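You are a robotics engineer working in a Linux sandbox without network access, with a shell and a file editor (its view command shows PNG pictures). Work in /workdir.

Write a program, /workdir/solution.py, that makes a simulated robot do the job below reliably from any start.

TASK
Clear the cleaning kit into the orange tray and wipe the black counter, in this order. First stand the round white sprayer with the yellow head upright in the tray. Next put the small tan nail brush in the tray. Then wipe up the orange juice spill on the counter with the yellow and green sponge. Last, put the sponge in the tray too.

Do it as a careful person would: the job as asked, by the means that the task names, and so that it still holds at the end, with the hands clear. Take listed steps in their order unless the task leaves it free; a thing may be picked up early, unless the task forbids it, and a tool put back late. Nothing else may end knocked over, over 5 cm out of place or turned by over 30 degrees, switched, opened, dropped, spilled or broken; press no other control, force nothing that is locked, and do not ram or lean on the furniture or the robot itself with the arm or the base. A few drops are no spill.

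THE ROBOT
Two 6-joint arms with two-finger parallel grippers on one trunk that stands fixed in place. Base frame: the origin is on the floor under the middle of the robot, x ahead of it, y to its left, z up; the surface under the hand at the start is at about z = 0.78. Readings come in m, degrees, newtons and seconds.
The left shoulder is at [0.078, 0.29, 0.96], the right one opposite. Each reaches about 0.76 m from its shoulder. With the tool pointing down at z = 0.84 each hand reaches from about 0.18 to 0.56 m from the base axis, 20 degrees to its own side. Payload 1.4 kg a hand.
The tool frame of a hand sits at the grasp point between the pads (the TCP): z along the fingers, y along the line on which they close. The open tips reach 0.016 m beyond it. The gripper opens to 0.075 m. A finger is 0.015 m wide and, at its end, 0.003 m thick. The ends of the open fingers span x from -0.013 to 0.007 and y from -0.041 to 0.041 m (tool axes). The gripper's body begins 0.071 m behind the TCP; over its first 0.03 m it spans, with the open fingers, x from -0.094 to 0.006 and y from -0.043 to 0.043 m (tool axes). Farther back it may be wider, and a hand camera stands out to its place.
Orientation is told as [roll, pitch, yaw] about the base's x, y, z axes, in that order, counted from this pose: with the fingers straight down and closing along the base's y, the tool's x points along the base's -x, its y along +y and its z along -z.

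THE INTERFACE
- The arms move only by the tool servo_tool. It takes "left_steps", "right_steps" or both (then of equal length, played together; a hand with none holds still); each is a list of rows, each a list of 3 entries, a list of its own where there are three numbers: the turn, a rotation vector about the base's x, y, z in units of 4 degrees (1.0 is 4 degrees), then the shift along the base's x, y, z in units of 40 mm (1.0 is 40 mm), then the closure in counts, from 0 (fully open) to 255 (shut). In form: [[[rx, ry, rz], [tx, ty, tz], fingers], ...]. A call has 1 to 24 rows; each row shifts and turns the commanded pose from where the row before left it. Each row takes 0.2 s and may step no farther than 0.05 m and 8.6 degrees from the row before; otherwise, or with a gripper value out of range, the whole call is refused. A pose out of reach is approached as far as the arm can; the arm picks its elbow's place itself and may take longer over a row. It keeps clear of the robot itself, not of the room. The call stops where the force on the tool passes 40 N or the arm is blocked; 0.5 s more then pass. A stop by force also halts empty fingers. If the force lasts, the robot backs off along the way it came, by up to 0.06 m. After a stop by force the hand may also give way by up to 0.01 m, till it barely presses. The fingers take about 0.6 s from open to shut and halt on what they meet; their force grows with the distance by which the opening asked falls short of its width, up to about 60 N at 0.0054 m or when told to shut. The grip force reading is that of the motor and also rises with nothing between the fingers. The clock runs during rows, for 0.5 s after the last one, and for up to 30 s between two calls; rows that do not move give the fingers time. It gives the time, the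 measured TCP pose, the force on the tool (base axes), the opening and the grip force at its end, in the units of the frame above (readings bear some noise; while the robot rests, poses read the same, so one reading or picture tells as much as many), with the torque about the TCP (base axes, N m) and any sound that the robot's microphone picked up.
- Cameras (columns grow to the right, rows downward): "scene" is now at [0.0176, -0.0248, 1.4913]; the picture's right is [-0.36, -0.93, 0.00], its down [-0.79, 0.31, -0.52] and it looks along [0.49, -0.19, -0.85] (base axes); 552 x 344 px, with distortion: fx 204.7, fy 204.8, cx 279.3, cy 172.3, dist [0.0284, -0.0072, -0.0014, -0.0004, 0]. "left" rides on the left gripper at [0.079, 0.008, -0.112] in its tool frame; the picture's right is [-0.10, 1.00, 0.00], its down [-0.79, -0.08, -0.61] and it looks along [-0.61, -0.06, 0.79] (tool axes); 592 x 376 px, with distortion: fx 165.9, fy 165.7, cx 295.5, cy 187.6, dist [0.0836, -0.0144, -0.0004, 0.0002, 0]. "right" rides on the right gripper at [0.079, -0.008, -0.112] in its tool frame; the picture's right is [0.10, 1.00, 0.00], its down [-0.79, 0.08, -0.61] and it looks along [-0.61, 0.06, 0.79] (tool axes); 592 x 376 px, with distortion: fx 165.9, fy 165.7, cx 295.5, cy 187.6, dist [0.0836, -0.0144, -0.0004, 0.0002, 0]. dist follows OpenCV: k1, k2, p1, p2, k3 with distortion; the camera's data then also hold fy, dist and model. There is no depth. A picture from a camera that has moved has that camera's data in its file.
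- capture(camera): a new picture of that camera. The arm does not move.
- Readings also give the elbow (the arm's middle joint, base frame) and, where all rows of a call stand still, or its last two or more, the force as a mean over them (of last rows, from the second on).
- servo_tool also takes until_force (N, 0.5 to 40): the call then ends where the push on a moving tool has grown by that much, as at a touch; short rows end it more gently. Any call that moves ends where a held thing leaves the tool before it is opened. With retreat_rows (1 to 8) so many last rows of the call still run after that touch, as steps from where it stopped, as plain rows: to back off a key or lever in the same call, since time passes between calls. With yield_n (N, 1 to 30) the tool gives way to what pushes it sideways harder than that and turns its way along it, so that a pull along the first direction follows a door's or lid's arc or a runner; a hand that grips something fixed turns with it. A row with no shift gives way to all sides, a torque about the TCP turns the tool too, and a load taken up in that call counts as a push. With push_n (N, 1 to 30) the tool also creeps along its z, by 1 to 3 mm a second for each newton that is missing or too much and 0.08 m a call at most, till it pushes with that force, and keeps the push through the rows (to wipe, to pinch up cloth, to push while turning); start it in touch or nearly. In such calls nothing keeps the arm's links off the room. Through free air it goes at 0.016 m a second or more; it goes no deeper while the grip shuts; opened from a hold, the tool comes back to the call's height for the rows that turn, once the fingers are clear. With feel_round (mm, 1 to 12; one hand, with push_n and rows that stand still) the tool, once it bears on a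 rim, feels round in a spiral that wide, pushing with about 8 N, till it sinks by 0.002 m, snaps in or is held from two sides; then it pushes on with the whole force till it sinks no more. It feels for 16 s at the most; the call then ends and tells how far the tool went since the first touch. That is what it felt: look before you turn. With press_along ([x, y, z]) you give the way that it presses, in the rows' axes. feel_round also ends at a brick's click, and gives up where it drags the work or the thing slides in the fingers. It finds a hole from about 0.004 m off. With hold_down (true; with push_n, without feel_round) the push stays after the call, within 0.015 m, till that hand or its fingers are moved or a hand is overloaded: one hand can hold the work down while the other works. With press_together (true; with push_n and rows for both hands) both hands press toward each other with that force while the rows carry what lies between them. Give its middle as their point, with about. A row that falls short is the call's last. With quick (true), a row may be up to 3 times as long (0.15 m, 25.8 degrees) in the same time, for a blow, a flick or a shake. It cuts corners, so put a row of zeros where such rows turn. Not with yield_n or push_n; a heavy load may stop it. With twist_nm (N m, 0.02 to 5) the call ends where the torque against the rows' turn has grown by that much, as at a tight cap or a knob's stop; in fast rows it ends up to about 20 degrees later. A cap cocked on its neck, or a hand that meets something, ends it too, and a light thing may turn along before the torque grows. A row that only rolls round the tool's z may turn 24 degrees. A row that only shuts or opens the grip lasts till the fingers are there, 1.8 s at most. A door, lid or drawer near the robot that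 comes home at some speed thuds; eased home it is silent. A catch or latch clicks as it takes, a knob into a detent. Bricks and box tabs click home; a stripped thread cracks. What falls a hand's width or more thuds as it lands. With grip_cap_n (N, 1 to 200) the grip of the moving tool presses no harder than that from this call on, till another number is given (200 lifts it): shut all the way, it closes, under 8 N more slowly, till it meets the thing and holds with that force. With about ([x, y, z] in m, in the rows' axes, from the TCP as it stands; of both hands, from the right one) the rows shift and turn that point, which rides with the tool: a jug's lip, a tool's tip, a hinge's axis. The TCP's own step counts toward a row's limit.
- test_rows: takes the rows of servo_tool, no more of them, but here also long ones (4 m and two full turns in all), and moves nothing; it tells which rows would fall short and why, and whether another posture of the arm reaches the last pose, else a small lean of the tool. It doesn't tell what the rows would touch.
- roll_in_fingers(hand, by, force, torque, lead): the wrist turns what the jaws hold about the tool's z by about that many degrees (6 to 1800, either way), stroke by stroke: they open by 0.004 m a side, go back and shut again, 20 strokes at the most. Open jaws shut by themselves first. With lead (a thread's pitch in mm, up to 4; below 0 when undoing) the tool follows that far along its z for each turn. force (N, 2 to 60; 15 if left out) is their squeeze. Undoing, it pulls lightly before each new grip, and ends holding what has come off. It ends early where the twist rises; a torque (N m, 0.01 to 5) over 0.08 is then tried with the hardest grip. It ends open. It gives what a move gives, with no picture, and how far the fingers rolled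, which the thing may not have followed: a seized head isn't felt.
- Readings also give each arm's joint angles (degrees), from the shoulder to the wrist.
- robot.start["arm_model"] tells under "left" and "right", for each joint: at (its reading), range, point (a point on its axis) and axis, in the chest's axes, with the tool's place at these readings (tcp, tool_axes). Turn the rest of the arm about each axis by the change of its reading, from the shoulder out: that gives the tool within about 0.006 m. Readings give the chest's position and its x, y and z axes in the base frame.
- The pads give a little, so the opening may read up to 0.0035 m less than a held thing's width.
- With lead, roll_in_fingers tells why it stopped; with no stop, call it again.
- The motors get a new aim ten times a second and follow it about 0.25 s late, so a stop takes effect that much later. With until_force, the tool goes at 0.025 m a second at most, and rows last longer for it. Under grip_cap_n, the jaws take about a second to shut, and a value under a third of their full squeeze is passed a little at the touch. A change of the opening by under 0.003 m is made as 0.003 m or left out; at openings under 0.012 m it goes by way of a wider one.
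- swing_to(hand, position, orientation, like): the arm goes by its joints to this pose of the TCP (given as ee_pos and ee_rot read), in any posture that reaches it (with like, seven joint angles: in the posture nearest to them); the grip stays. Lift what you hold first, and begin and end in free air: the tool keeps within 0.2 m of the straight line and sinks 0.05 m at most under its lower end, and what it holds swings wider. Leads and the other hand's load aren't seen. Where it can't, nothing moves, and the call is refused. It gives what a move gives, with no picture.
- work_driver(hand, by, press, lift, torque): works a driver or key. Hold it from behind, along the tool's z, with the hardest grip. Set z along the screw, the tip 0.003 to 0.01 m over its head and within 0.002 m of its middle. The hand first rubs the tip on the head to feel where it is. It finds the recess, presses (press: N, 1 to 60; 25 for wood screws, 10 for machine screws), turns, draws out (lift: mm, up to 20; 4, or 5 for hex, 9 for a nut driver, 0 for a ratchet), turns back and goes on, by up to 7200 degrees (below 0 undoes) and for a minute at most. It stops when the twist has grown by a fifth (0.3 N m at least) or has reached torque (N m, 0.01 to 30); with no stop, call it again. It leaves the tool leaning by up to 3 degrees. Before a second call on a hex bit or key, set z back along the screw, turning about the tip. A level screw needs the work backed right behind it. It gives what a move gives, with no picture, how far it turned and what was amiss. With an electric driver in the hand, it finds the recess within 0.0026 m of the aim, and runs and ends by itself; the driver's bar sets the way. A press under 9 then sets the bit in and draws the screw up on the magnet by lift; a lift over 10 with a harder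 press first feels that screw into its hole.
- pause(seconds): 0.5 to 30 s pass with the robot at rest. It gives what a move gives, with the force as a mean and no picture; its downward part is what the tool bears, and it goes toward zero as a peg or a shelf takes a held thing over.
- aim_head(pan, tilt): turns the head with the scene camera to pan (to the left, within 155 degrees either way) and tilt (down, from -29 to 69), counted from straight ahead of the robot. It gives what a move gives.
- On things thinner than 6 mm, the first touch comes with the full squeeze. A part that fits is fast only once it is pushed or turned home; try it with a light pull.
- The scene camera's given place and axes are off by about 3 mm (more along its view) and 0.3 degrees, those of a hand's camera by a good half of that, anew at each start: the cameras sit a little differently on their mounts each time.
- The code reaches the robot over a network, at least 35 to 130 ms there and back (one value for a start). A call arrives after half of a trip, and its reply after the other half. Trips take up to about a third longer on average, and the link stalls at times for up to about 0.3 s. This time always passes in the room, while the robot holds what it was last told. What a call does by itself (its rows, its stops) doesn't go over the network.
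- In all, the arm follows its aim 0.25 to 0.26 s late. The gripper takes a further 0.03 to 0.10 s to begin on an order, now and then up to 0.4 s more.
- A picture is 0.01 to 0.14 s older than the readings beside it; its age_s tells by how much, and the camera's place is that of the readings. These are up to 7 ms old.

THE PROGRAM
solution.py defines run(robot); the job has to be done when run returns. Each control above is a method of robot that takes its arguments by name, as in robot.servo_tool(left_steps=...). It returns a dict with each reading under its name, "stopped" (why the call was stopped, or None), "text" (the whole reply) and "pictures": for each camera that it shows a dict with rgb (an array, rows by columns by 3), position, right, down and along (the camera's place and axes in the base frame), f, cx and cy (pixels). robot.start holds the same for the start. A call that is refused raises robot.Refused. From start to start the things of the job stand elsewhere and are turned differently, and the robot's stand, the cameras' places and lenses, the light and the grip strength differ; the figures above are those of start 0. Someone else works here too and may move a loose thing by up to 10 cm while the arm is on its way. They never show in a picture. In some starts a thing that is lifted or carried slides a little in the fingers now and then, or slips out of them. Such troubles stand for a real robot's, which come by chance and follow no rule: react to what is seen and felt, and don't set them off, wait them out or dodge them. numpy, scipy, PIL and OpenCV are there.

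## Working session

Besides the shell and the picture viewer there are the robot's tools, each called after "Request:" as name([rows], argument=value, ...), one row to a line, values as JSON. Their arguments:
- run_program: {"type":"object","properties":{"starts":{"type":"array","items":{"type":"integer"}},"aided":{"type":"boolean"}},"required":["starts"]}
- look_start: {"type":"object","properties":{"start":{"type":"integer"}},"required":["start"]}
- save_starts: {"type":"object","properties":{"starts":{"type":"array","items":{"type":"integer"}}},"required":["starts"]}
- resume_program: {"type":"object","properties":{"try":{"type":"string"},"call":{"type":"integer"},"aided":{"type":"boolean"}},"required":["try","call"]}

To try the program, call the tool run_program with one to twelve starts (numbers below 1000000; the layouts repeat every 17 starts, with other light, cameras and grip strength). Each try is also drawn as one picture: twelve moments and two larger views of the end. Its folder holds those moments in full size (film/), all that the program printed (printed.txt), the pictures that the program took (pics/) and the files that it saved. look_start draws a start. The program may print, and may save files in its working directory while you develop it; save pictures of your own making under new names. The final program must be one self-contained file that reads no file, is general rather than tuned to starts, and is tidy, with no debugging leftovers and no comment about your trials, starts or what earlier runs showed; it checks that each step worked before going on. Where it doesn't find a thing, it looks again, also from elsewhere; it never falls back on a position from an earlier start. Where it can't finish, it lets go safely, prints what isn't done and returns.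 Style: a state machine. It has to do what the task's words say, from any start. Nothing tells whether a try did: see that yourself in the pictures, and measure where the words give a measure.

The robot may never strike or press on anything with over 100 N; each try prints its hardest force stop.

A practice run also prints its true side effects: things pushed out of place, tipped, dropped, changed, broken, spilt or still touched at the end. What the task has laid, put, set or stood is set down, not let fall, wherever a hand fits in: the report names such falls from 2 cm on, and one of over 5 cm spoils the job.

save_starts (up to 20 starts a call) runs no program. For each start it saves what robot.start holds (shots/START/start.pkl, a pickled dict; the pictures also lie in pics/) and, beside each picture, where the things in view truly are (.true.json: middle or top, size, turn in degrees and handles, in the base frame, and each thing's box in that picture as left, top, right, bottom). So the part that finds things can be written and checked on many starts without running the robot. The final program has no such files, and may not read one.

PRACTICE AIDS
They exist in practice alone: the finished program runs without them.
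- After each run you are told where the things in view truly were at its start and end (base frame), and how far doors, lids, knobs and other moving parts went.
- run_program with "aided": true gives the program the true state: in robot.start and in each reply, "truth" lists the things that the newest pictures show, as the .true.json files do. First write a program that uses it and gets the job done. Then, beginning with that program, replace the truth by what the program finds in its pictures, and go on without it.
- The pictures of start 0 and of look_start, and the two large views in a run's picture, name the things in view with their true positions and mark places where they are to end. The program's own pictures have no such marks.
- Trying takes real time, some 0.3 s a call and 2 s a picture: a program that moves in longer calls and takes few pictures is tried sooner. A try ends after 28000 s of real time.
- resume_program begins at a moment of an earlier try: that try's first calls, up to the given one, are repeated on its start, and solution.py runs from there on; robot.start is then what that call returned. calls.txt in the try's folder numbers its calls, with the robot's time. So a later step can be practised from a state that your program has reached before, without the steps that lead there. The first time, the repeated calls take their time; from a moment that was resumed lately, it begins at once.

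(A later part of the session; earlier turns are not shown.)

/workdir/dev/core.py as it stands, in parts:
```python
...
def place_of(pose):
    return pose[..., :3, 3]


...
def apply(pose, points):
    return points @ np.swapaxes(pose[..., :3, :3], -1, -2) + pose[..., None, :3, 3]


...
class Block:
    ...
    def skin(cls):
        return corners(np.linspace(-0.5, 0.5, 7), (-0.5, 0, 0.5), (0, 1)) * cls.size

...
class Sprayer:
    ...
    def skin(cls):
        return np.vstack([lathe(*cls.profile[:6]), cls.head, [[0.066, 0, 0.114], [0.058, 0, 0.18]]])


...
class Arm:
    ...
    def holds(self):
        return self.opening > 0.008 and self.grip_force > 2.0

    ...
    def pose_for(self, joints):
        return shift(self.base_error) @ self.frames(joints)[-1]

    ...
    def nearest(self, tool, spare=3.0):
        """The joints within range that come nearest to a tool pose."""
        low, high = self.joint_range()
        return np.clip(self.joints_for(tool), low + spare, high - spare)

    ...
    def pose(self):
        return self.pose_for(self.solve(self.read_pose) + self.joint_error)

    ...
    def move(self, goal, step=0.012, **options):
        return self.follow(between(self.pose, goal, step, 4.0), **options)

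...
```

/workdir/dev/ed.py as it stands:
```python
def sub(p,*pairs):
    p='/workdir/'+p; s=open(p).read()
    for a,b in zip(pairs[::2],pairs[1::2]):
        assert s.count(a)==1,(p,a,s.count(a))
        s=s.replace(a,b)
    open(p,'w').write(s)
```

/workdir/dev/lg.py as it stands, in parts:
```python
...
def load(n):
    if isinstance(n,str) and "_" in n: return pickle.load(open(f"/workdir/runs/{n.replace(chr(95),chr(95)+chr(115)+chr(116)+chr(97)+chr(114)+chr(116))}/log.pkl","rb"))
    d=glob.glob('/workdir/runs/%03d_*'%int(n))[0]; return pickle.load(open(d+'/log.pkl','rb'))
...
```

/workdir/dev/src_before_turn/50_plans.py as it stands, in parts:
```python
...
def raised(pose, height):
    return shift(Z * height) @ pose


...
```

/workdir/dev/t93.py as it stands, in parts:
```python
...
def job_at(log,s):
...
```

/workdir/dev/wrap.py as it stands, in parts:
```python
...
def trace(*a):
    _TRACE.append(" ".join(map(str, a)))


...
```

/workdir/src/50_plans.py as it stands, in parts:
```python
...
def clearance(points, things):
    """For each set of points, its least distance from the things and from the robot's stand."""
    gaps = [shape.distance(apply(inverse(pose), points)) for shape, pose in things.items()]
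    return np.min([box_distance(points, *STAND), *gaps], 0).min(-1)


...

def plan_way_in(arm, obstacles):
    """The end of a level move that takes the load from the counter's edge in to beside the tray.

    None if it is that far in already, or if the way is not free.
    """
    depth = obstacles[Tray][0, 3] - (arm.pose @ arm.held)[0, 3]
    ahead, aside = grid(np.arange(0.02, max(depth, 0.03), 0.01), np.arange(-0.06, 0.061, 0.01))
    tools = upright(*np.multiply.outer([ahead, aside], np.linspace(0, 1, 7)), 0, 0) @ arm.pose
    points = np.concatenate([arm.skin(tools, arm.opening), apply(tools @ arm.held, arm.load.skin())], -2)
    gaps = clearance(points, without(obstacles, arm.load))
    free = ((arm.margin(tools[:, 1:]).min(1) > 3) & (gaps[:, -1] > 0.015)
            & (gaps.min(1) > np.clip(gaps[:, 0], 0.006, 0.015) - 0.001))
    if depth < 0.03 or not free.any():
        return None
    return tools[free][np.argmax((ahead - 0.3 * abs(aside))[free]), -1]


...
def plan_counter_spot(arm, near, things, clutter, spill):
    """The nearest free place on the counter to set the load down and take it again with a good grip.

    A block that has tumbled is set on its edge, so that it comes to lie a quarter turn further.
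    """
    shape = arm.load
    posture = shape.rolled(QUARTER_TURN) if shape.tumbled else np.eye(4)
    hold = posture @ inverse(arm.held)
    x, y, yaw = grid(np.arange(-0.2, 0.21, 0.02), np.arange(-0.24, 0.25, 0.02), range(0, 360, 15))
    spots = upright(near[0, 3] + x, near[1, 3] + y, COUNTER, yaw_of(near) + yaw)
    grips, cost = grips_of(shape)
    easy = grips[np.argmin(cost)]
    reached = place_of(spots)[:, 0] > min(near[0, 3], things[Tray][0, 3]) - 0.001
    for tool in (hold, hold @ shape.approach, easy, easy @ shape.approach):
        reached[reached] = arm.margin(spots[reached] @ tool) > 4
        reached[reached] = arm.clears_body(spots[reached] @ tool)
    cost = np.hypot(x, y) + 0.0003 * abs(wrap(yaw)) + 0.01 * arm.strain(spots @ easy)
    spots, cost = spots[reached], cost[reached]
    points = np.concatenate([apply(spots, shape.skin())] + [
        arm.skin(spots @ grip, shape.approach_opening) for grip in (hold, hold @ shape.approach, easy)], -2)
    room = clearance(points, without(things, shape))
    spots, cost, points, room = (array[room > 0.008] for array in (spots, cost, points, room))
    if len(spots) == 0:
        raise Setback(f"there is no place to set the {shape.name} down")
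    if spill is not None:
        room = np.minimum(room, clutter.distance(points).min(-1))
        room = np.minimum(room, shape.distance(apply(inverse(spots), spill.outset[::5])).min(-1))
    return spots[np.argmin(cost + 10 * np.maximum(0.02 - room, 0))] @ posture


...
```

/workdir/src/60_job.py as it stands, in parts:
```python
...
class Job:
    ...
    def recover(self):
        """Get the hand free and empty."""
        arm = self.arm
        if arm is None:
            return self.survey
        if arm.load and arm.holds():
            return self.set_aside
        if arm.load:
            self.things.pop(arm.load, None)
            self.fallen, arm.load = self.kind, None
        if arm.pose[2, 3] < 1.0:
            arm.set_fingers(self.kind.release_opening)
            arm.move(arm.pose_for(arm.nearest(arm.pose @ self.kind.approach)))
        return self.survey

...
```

```bash
cd /workdir && python3 - <<'EOF'
import sys; sys.path.insert(0,'dev')
from ed import sub
sub('src/50_plans.py','''    points = np.concatenate([apply(spots, shape.skin())] + [
        arm.skin(spots @ grip, shape.approach_opening) for grip in (hold, hold @ shape.approach, easy)], -2)''','''    hands = [arm.skin(spots @ grip, shape.approach_opening) for grip in (hold, hold @ shape.approach, easy)]
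    points = np.concatenate([apply(spots, shape.skin()), *hands], -2)''',
'''def plan_way_in(arm, obstacles):''','''def plan_retreat(arm, kind, things):
    """A tool pose back along the way that the hand came or, where that way is barred, above the hand."""
    tools = arm.pose_for(arm.nearest(np.stack([arm.pose @ kind.approach, raised(arm.pose, 0.06)])))
    back, above = clearance(arm.skin(tools, arm.opening), things)
    return tools[int(kind is not Sprayer and back < min(above, 0.01))]


def plan_way_in(arm, obstacles):''')
sub('src/60_job.py','''            arm.move(arm.pose_for(arm.nearest(arm.pose @ self.kind.approach)))''','''            arm.move(plan_retreat(arm, self.kind, self.things))''')
EOF
python3 dev/build.py core && cd dev && cat > t102.py <<'EOF'
from t93 import *
import glob
for d in sorted(glob.glob('/workdir/runs/0[2-4]*_start*')):
    t=d+'/trace.txt'
    if not os.path.exists(t) or 'STATE recover' not in open(t).read(): continue
    log=pickle.load(open(d+'/log.pkl','rb'))
    if 'right' not in log[0][2]['pictures']: log[0]=load('046_119005')[0]
    for i,e in enumerate(log):
        for n,s in e[1].get('states',[]):
            if n!='recover' or not s['shape']: continue
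            try:
                J=job_at(log,s); arm=J.arm
            except Exception as ex:
                continue
            kind=next(k for k in (Sprayer,Brush,Sponge) if issubclass(J.shape,k))
            if arm.load and arm.holds() or arm.pose[2,3]>1: continue
            J.things.pop(arm.load,None); arm.opening=kind.release_opening
            tools = arm.pose_for(arm.nearest(np.stack([arm.pose @ kind.approach, raised(arm.pose, 0.06)])))
            g=plan_retreat(arm,kind,J.things)
            if not np.allclose(g,tools[0]): print(d[-20:],i,s['shape'],clearance(arm.skin(tools,arm.opening),J.things).round(3),place_of(g-arm.pose).round(3))
EOF
python3 t102.py; cd ..; python3 dev/build.py dev; awk 'length>110' src/*.py
```

```text
runs/048_start119005 32 BrushOnSide [0.003 0.022] [-0.    0.    0.06]
```

```bash
cd /workdir && cat src/30_vision.py
```

```text
# ---------------------------------------------------------------- vision

class View:
    """A picture and its camera. For a hand camera, hand is the tool's pose in the camera's frame."""

    # Hue range, saturation range and least chroma (of 255).
    COLOURS = {"orange": (3, 17, 0.30, 1.0, 18), "tan": (18, 38, 0.28, 0.85, 14),
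               "pale tan": (18, 38, 0.14, 0.85, 14), "green": (90, 165, 0.12, 1.0, 6),
               "yellow": (39, 66, 0.38, 1.0, 10)}

    def __init__(self, picture, hand=None, opening=None):
        axes = np.array([picture["right"], picture["down"], picture["along"]], float).T
        self.pose = shift(picture["position"])
        self.pose[:3, :3] = Rotation.from_matrix(axes).as_matrix()
        self.focal = picture["f"]
        self.matrix = np.array([[picture["f"], 0, picture["cx"]],
                                [0, picture.get("fy", picture["f"]), picture["cy"]], [0, 0, 1.0]])
        self.lens = np.array(picture.get("dist", np.zeros(5)), float)
        self.image = white_balanced(developed(np.asarray(picture["rgb"], np.float32)))
        self.hue, self.saturation, value = cv2.split(cv2.cvtColor(self.image / 255, cv2.COLOR_RGB2HSV))
        self.value = value * 255
        hidden = np.ones(self.value.shape, bool)
        hidden[1:-1, 1:-1] = False
        if hand is not None:
            hidden |= self.silhouette(self.pose @ hand, Gripper.solids(opening))
        self.hidden = grown(hidden, 4)

    def past(self, tray):
        """The view of what lies on the counter: there the tray's rim hides things, too."""
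        view, rim = copy.copy(self), grown(self.silhouette(tray, Tray.parts["orange"][:1]), 10)
        blur = 2 if np.linalg.norm(place_of(tray - self.pose)) > 0.5 else 4
        view.hidden = self.hidden | grown(rim & self.mask("orange"), blur)
        return view

    def project(self, points):
        """Pixels of base-frame points."""
        local = apply(inverse(self.pose), points)
        x, y = np.moveaxis(local[..., :2] / np.maximum(local[..., 2:], 1e-3), -1, 0)
        k1, k2, p1, p2, k3 = self.lens
        r = np.minimum(x * x + y * y, 4.5)
        gain = 1 + r * (k1 + r * (k2 + r * k3))
        flat = np.stack([x * gain + 2 * p1 * x * y + p2 * (r + 2 * x * x),
                         y * gain + 2 * p2 * x * y + p1 * (r + 2 * y * y)], -1)
        return np.clip(flat * np.diag(self.matrix)[:2] + self.matrix[:2, 2], -3000, 3000)

    def rays(self, pixels):
        """Directions of pixels in the camera's own axes."""
        if len(pixels) == 0:
            return np.zeros((0, 3))
        flat = cv2.undistortPointsIter(np.asarray(pixels, float).reshape(-1, 1, 2), self.matrix,
                                       self.lens, None, None, (3, 30, 1e-6))[:, 0]
        return unit(np.c_[flat, np.ones(len(flat))])

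    def on_level(self, pixels, height):
        """Where the pixels' rays come down to that height."""
        rays = self.rays(pixels) @ self.pose[:3, :3].T
        eye = place_of(self.pose)
        return eye + rays * ((height - eye[2]) / np.minimum(rays[:, 2], -0.02))[:, None]

    def looks_down_on(self, pose):
        """Whether a thing is in the picture and seen steeply enough to tell where it is."""
        x, y, z = place_of(self.pose - pose)
        pixel = self.project(apply(pose, 0.02 * Z[None]))[0]
        return np.hypot(x, y) < 1.2 * z and np.all((pixel > 0) & (pixel < self.value.shape[::-1]))

    def silhouette(self, pose, solids):
        mask = np.zeros(self.value.shape, np.uint8)
        for solid in solids:
            points = apply(pose, solid)
            points = points[apply(inverse(self.pose), points)[:, 2] > 0.005]
            if len(points) > 2:
                hull = cv2.convexHull(self.project(points).astype(np.float32))
                cv2.fillConvexPoly(mask, np.round(hull * 8).astype(np.int32), 1, shift=3)
        return mask > 0

    def mask(self, colour):
        if colour == "sponge":
            return closed(self.mask("green") | self.mask("yellow"))
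        if colour == "rough":
            smooth = cv2.GaussianBlur(self.value, (0, 0), 1.5) + 1e-3
            return cv2.GaussianBlur(np.abs(self.value / smooth - 1), (0, 0), 1.5) > 0.028
        if colour == "white":
            return (self.saturation < 0.25) & (self.value > 62)
        hue0, hue1, least, most, chroma = self.COLOURS[colour]
        mask = ((self.hue >= hue0) & (self.hue <= hue1) & (self.saturation >= least)
                & (self.saturation <= most) & (self.value * self.saturation >= chroma))
        return closed(mask) if colour == "green" else mask

    def outline(self, blob):
        """Rays along the part of a blob's edge that is in plain view, to a fraction of a pixel."""
        contours = cv2.findContours(blob.astype(np.uint8), cv2.RETR_EXTERNAL, cv2.CHAIN_APPROX_NONE)[0]
        edge = gaussian_filter1d(max(contours, key=len)[:, 0].astype(float), 1.5, axis=0, mode="wrap")
        along = unit(np.roll(edge, -1, 0) - np.roll(edge, 1, 0))
        outward = np.c_[-along[:, 1], along[:, 0]]
        samples = edge[:, None] + outward[:, None] * np.arange(-3, 3.6, 0.5)[:, None]
        colour = np.stack([map_coordinates(self.image[..., k], samples[..., ::-1].transpose(2, 0, 1),
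                                           order=1, mode="nearest") for k in range(3)], -1)
        contrast = colour[:, :1] - colour[:, -1:]
        strength = (contrast ** 2).sum(-1)
        inside = np.clip(((colour - colour[:, -1:]) * contrast).sum(-1) / (strength + 1e-6), 0, 1)
        column, row = np.round(edge).astype(int).T
        keep = ~self.hidden[row, column] & (strength[:, 0] > 100)
        pixels = (edge + outward * (inside.sum(1, keepdims=True) / 2 - 3.25))[keep]
        return self.rays(pixels[::1 + len(pixels) // 250])

    def gaps(self, pose, solids, rays):
        """By how many pixels each ray passes outside the solids, when they are at that pose."""
        to_camera = inverse(self.pose) @ pose
        gaps = []
        for solid in solids:
            seen = unit(apply(to_camera, solid))
            axis = unit(seen.sum(0))
            across = unit(np.cross(axis, Y))
            flat = seen @ np.c_[across, np.cross(axis, across)] / np.maximum(seen @ axis, 0.05)[:, None]
            hull = seen[cv2.convexHull(flat.astype(np.float32), returnPoints=False)[:, 0]]
            gaps.append((rays @ unit(np.cross(np.roll(hull, -1, 0), hull)).T).max(1))
        return np.min(gaps, 0) * self.focal


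def developed(image):
    """The image with less grain; a very dark one is also brightened."""
    level = max(np.percentile(image.max(-1), 80), 1.0)
    if level > 58:
        return cv2.GaussianBlur(image, (0, 0), 0.7)
    return (100 * (cv2.GaussianBlur(image, (0, 0), 1.2) / level) ** 0.75).astype(np.float32)


def white_balanced(image):
    """The image with its colour cast taken out, so that what is nearly grey in it comes out grey."""
    pixels = image[::4, ::4].reshape(-1, 3)
    pixels = pixels[(pixels.min(1) > 35) & (pixels.max(1) < 240)]
    tints, cast = pixels / pixels.mean(1, keepdims=True), np.ones(3, np.float32)
    for play in (0.2, 0.1, 0.06):
        grey = tints[np.abs(tints - cast).max(1) < play]
        if len(grey) > 100:
            cast = np.median(grey, 0)
    return image / cast


def grown(mask, radius):
    disc = cv2.getStructuringElement(cv2.MORPH_ELLIPSE, (2 * radius + 1, 2 * radius + 1))
    return cv2.dilate(mask.astype(np.uint8), disc) > 0


def closed(mask):
    return cv2.morphologyEx(mask.astype(np.uint8), cv2.MORPH_CLOSE, np.ones((3, 3))) > 0


def blobs(mask, least=15):
    """The mask's connected patches, largest first."""
    mask = cv2.morphologyEx(mask.astype(np.uint8), cv2.MORPH_OPEN, np.ones((3, 3)))
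    _, labels, stats, _ = cv2.connectedComponentsWithStats(mask)
    order = 1 + np.argsort(-stats[1:, cv2.CC_STAT_AREA])
    return [labels == k for k in order if stats[k, cv2.CC_STAT_AREA] >= least]


def specks(mask, most=15):
    """The mask's patches of no more than a few pixels."""
    _, labels, stats, _ = cv2.connectedComponentsWithStats(mask.astype(np.uint8))
    return mask & (stats[labels, cv2.CC_STAT_AREA] <= most)


def hull_of(blob):
    hull = cv2.convexHull(pixels_of(blob).astype(np.int32))
    return cv2.fillConvexPoly(np.zeros(blob.shape, np.uint8), hull, 1) > 0


def pixels_of(mask):
    return np.argwhere(mask)[:, ::-1]


def footprint(view, blob, height):
    """Middle, length, width and yaw of the smallest rectangle round a blob at that height."""
    points = view.on_level(pixels_of(blob & grown(~blob, 1)), height)[:, :2]
    middle, sides, yaw = cv2.minAreaRect(points.astype(np.float32))
    return np.array(middle), max(sides), min(sides), yaw + (90 if sides[1] > sides[0] else 0)


def refine(view, shape, pose, edges, spread, scales=(6, 2.5, 1.0), pivot=None):
    """Fit a pose to outline rays (by colour); spread holds the play along and about the axes.

    The axes are the base's, through the thing's origin, unless a pivot's pose gives others.
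    Returns the pose and the share of the rays that lie on its outline.
    """
    free = np.flatnonzero(spread)
    pivot = shift(place_of(pose)) if pivot is None else pivot
    local = inverse(pivot) @ pose

    def posed(x):
        change = np.zeros(6)
        change[free] = x
        return pivot @ shift(change[:3]) @ turn(change[3:]) @ local

    def residuals(x):
        trial = posed(x)
        return np.concatenate([view.gaps(trial, shape.parts[c], rays) for c, rays in edges.items()])

    x, gaps = robust_fit(residuals, np.asarray(spread)[free], scales)
    return posed(x), np.mean(np.abs(gaps) < 1.3)


def filled(view, shape, pose, colour):
    """How much of a thing's visible silhouette has its colour, and how much of it is visible."""
    region = view.silhouette(pose, shape.parts[colour])
    visible = region & ~view.hidden
    return view.mask(colour)[visible].sum() / max(visible.sum(), 1), visible.sum() / max(region.sum(), 1)


def shows(view, shape, pose, least=0.7):
    """Whether a thing's colours are seen where it would be at that pose."""
    return all(filled(view, shape, pose, colour)[0] > least for colour in shape.parts)


def find_tray(view, last=None):
    """The tray's pose; given its last pose, most of it may be hidden."""
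    patches = blobs(view.mask("orange"), 100)[:3]
    rays = np.vstack([np.zeros((0, 3))] + [view.outline(blob) for blob in patches])
    if len(rays) < 40:
        return None
    middle, _, _, yaw = footprint(view, patches[0], COUNTER + Tray.rim)
    guesses = ([] if last is None else [last]) + [upright(*middle, COUNTER, yaw + extra) for extra in (0, 90)]
    best, best_share = None, 0.55 if last is None else 0.25
    for guess in guesses:
        pose, _ = refine(view, Tray, guess, {"orange": rays}, (0.05, 0.05, 0, 0, 0, 20))
        share = outline_found(view, Tray, pose, "orange", rays)
        if share > best_share:
            best, best_share = pose, share + 0.03
    return best


def find_either_way(view, shape, tray, last=None):
    """A thing's shape as it lies, tumbled or not, and its pose; None if it is not seen."""
    flat = find_thing(view, shape, tray, last)
    if shape is Sprayer or (flat is not None and in_tray(flat, tray)):
        return None if flat is None else (shape, flat)
    match = 0.0 if flat is None else layers_match(view.past(tray), shape, flat) + 0.05
    if flat is not None and last is not None:   # far from the last place it may well be another thing
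        match -= 2 * np.linalg.norm(place_of(flat - last))
    best, best_match = ((shape, flat), match) if match > 0.6 else (None, 0.6)
    for way in TUMBLED[shape]:
        pose = find_thing(view, way, tray, last) if best_match < 0.9 else None
        if pose is None:
            continue
        # A flat block with one side in the shade looks much like a tumbled one.
        doubt = 0.2 if best and best[0] is shape and not differ(flat, pose, 0.03, 360) else 0.0
        match = layers_match(view, way, pose)
        if match - doubt > best_match:
            best, best_match = (way, pose), match
    return best


def layers_match(view, shape, pose, rigour=0.2):
    """The share of a block's silhouette in which its top's colour is there or not as it should be.

    Where the other layer should show its colour and does not, that counts less by rigour.
    """
    (top_colour, top), (other_colour, other) = shape.layers.items()
    seen = [view.silhouette(pose, [solid]) & ~view.hidden for solid in (top, other)]
    whole = seen[0] | seen[1]
    eye, outward = place_of(inverse(pose) @ view.pose), top.mean(0) - other.mean(0)
    top_seen = seen[0] if (eye - top.mean(0)) @ outward > 0 else seen[0] & ~seen[1]
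    if not whole.any():
        return 0.0
    coloured, other_shows = view.mask(top_colour), view.mask(other_colour)
    if other_colour == "white":   # bristles in the shade are dim, yet brighter than the counter
        other_shows = np.minimum(view.value / 62, 1) * (view.saturation < 0.35)
    worth = 1 - rigour * (1 - other_shows) * ~(top_seen | coloured)
    if top_colour == "tan" and coloured[whole].any():
        # Through the bristles the wood looks paler and rough; the juice is of a deeper colour.
        tones = view.saturation[whole & coloured]
        coloured &= (view.saturation > 0.84 * np.percentile(tones, 80)) | ~view.mask("rough")
        worth *= np.interp(np.median(tones), (0.51, 0.59), (1.0, 0.35))
    return np.mean(((coloured == top_seen) * worth)[whole])


def find_thing(view, shape, tray, last=None):
    """The pose of a thing of the kit. Given its last pose, it is sought near that, height included."""
    play = 0.0 if last is None else 0.008
    if shape is Sprayer:
        return find_sprayer(view, play, last)
    if shape.tumbled:
        return find_tumbled(view, shape, *((np.eye(4), 0.88) if last is None else (last, 0.05)))
    if last is None or in_tray(last, tray):
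        pose = find_block(view, BrushTop if shape is Brush else SpongeTop, tray, 0.15, play)
        if pose is not None and in_tray(pose, tray):
            return pose
    return find_block(view.past(tray), shape, *((np.eye(4), 0.88) if last is None else (last, 0.15)), play)


def find_block(view, shape, near, reach, height_play):
    """The pose of the brush or the sponge lying flat within reach of another pose."""
    (colour, _), = shape.parts.items()
    best, best_score = None, 0.62
    for blob in block_patches(view, colour, view.mask(colour)):
        middle, length, _, yaw = footprint(view, blob, COUNTER + shape.size[2] - 0.006)
        rays = view.outline(blob)
        if not 0.04 < length < 0.26 or len(rays) < 20:
            continue
        if np.linalg.norm(middle - near[:2, 3]) > reach:
            continue
        if shape is Sponge and not is_sponge_coloured(view, blob):
            continue
        for guess in block_guesses(view, shape, blob, middle, length, yaw):
            for play in (height_play, 0.0):
                pose, share = refine(view, shape, guess, {colour: rays}, (0.03, 0.03, play, 0, 0, 30))
                if -0.007 < pose[2, 3] - COUNTER < 0.014:
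                    break
            fill, visible = filled(view, shape, pose, colour)
            score = outline_found(view, shape, pose, colour, rays) * fill + 0.05 * share
            if visible > 0.3 and score > best_score:
                best, best_score = pose, score
            if score > 0.92:
                break
    return best


def find_tumbled(view, shape, near, reach):
    """The pose of a block on its side or on its back; the bristles may hide part of the brush's wood."""
    (colour, _), = shape.parts.items()
    best, best_score = None, 0.0
    for blob in map(hull_of, block_patches(view, colour, closed(view.mask(colour)))):
        middle, length, _, yaw = footprint(view, blob, COUNTER + shape.size[2] / 2)
        rays = view.outline(blob)
        if not 0.04 < length < 0.26 or len(rays) < 20 or np.linalg.norm(middle - near[:2, 3]) > reach:
            continue
        for extra in range(0, 360, 45):
            pose, _ = refine(view, shape, upright(*middle, COUNTER, yaw + extra), {colour: rays},
                             (0.03, 0.03, 0, 0, 0, 30))
            region = view.silhouette(pose, shape.parts[colour]) & ~view.hidden
            overlap = (region & blob).sum() / ((region | blob) & ~view.hidden).sum()
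            fit = overlap * (1 + outline_found(view, shape, pose, colour, rays)) / 2
            score = fit * layers_match(view, shape, pose, 2.0) if fit > 0.58 else 0.0
            if score > best_score:
                best, best_score = pose, score
    return best


def sponge_lies_flat(view, spot):
    """Whether the sponge is seen to lie level near that spot, rather than tilted or lifted."""
    for shape in (SpongeTop, Sponge):
        (colour, solids), = shape.parts.items()
        for blob in blobs(view.mask(colour) & grown(view.silhouette(spot, solids), 30), 500)[:1]:
            rays = view.outline(blob)
            if len(rays) > 40:
                spread = 0.02, 0.02, 0.008, 0, 0, 20
                pose, share = refine(view, shape, spot, {colour: rays}, spread, (20, 6, 1.0))
                if share > 0.6 and pose[2, 3] < spot[2, 3] + 0.014:
                    return True
    return False


def block_patches(view, colour, mask):
    """The patches of a mask that may be a block."""
    patches = blobs(mask, 30)[:6]
    if "tan" in colour:
        patches += [part for blob in patches[:3] for part in blobs(paler_part(view, blob), 30)[:1]]
    return patches


def paler_part(view, blob):
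    """Where the brush and the juice run into each other, the brush is the paler and yellower one."""
    core = blob & ~grown(~blob, 2)
    if not core.any():
        return core
    tone = np.clip(8 * (view.hue - 30 * view.saturation), 0, 255).astype(np.uint8)
    pale = blob & (tone > cv2.threshold(tone[core], 0, 1, cv2.THRESH_OTSU)[0])
    return cv2.morphologyEx(closed(pale).astype(np.uint8), cv2.MORPH_OPEN, np.ones((5, 5))) > 0


def block_guesses(view, shape, blob, middle, length, yaw):
    """Poses to start a fit from: the blob's own, then its ends, as it may run into a neighbour."""
    for extra in (0, 90, 45, -45):
        yield upright(*middle, COUNTER, yaw + extra)
    if length > 1.2 * shape.size[0]:
        for end, extra in itertools.product((-1, 1), (0, 90, 45, -45)):
            spare = length - (shape.size[0] if extra == 0 else 0.055)
            yield upright(*middle, COUNTER, yaw) @ upright(end * spare / 2, 0, 0, extra)


def outline_found(view, shape, pose, colour, rays):
    """The share of a thing's expected outline along which an edge was seen."""
    region = view.silhouette(pose, shape.parts[colour])
    expected = pixels_of(region & grown(~region, 1) & ~view.hidden)
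    rays = rays[np.abs(view.gaps(pose, shape.parts[colour], rays)) < 1.2 + len(expected) / 400]
    if len(expected) < 10 or len(rays) < 10:
        return 0.0
    nearest = np.arccos(np.clip(view.rays(expected) @ rays.T, -1, 1).max(1)) * view.focal
    return np.mean(nearest < 2.5)


def is_sponge_coloured(view, blob):
    """Green alone may be soap, yellow alone the sprayer; the sponge's green is the darker one."""
    green, yellow = (blob & view.mask("green")).sum(), (blob & view.mask("yellow")).sum()
    return green > 0.03 * blob.sum() and (yellow > 0.02 * blob.sum()
                                          or np.median(view.saturation[blob]) < 0.6)


def sprayer_heads(view):
    """The patches that may be the sprayer's head: yellow, and in part purer than the sponge."""
    pure = view.saturation > 0.72
    return [blob for blob in blobs(view.mask("yellow"), 15)[:5] if pure[blob].mean() > 0.2]


def find_sprayer(view, height_play=0.0, last=None):
    """The pose of the sprayer standing upright; given its last pose, turned about like that."""
    best, best_score = None, 0.6
    tilt_play = 250 * height_play
    for blob in sprayer_heads(view):
        middle, _, _, yaw = footprint(view, blob, COUNTER + 0.176)
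        edges = {"yellow": view.outline(blob)}
        if len(edges["yellow"]) < 12:
            continue
        yaws = yaw + np.array([0, 180, 90, -90]) if last is None else [yaw_of(last)]
        guesses = [upright(*middle, COUNTER, guess) @ shift([-0.008, 0, 0]) for guess in yaws]
        for guess in ([] if last is None else [last]) + guesses:
            pose, _ = refine(view, Sprayer, guess, edges, (0.03, 0.03, 0, 0, 0, 40), (4, 1.5))
            pose, score = fit_sprayer(view, pose, edges, (0.02, 0.02, height_play, tilt_play, tilt_play, 20))
            if score > best_score:
                best, best_score = pose, score
            if score > 0.88:
                return best
    return best


def fit_sprayer(view, pose, edges, spread):
    """Refine the sprayer's pose with the outline of its body as well; returns it with a score."""
    body = blobs(view.mask("white") & grown(view.silhouette(pose, Sprayer.parts["white"]), 9), 60)
    if not body:
        return pose, 0.0
    pose, _ = refine(view, Sprayer, pose, dict(edges, white=view.outline(body[0])), spread, (3, 1.0))
    on_head = np.mean(np.abs(view.gaps(pose, Sprayer.parts["yellow"], edges["yellow"])) < 1.5)
    fills = [filled(view, Sprayer, pose, colour)[0] for colour in Sprayer.parts]
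    return pose, (on_head + sum(fills)) / 3 if min(fills) > 0.45 else 0.0


def find_held(view, shape, tool, held):
    """A held thing's pose in the tool's frame, given how it was held before; None if unclear."""
    edges = {}
    for colour, solids in shape.parts.items():
        expected = view.silhouette(tool @ held, solids) & ~view.hidden
        patches = blobs(view.mask(colour) & grown(expected, 45), 100)
        if not patches:
            return None
        edges[colour] = view.outline(max(patches, key=lambda blob: (blob & expected).sum()))
    if min(map(len, edges.values())) < 20:
        return None
    best, best_share = None, 0.4
    for scales in ((2.5, 1.5), (12, 4, 1.5)):   # for a thing that has stayed, and for one that has slid
        pose, _ = refine(view, shape, tool @ held, edges, (0.005, 0.001, 0.005, 1, 10, 1), scales, tool)
        share = np.mean([outline_found(view, shape, pose, colour, rays) for colour, rays in edges.items()])
        if share > best_share and shows(view, shape, pose, 0.6):
            best, best_share = inverse(tool) @ pose, share
    return best


def covered(view, things):
    """The pixels that show the things."""
    mask = np.zeros(view.value.shape, bool)
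    for shape, pose in things.items():
        for solids in shape.parts.values():
            mask |= view.silhouette(pose, solids)
    return grown(mask, 2)


class Spill:
    """The juice: the largest flat tan patch with bare counter round it."""

    def __init__(self, view, patch):
        self.juice = self.outset = view.on_level(pixels_of(patch), COUNTER)
        self.brightness = np.median(view.value[patch])

    @classmethod
    def find(cls, view, things):
        known = covered(view, things)
        for patch in blobs(view.mask("tan") & ~known, 60):
            middle, length, width, _ = footprint(view, patch, COUNTER)
            border = grown(patch, 5) & ~grown(patch, 2) & ~known
            bare = np.mean(view.value[border] < 0.6 * np.median(view.value[patch]))
            if bare > 0.75 and 0.04 < width and length < 0.25 and np.linalg.norm(middle) < 0.8:
                return cls(view, patch)
        return None

    def look_again(self, view, things, clutter, for_drops=False):
        """Note the juice that is left; the film that a wipe leaves is much darker.

        A single drop is hardly larger than a pixel, and so it looks dimmer and paler.
        """
        def nearby(mask, reach):
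            points = view.on_level(pixels_of(mask & ~covered(view, things)), COUNTER)
            away = np.linalg.norm(points[:, None] - self.outset[::2], axis=-1).min(-1)
            return points[(away < reach) & (clutter.distance(points) > 0.005)]

        puddles = nearby(view.mask("tan") & (view.value > 0.55 * self.brightness), 0.05)
        self.juice = puddles if len(puddles) > 2 else puddles[:0]
        if for_drops:
            drops = specks(view.value > 0.43 * self.brightness) & (view.hue < 45) & (view.saturation > 0.1)
            self.juice = np.vstack([self.juice, nearby(drops, 0.02)])


class Clutter:
    """The other things on the counter: a map of the distance from all that is not dark."""

    CORNER, CELL, CELLS, HEIGHT = np.array([0.1, -0.8]), 0.005, (180, 320), 0.04

    def __init__(self, view, things, spill):
        cells = np.moveaxis(np.indices(self.CELLS), 0, -1) * self.CELL + self.CORNER
        pixels = view.project(np.insert(cells, 2, COUNTER, -1))
        juice = np.zeros(view.value.shape, bool)
        juice[tuple(np.round(view.project(spill.outset)).astype(int).T[::-1])] = True
        bright = (view.value > 0.6 * spill.brightness) & ~covered(view, things) & ~grown(juice, 3)
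        busy = np.any([np.zeros_like(bright), *blobs(bright, 30)], 0)
        taken = map_coordinates(busy, np.moveaxis(pixels[..., ::-1], -1, 0), order=0, cval=1)
        self.gaps = (distance_transform_edt(~taken) - distance_transform_edt(taken)) * self.CELL

    def distance(self, points):
        cells = np.moveaxis((points[..., :2] - self.CORNER) / self.CELL, -1, 0)
        beside = map_coordinates(self.gaps, cells, order=1, mode="nearest")
        return np.maximum(beside, points[..., 2] - COUNTER - self.HEIGHT)
```

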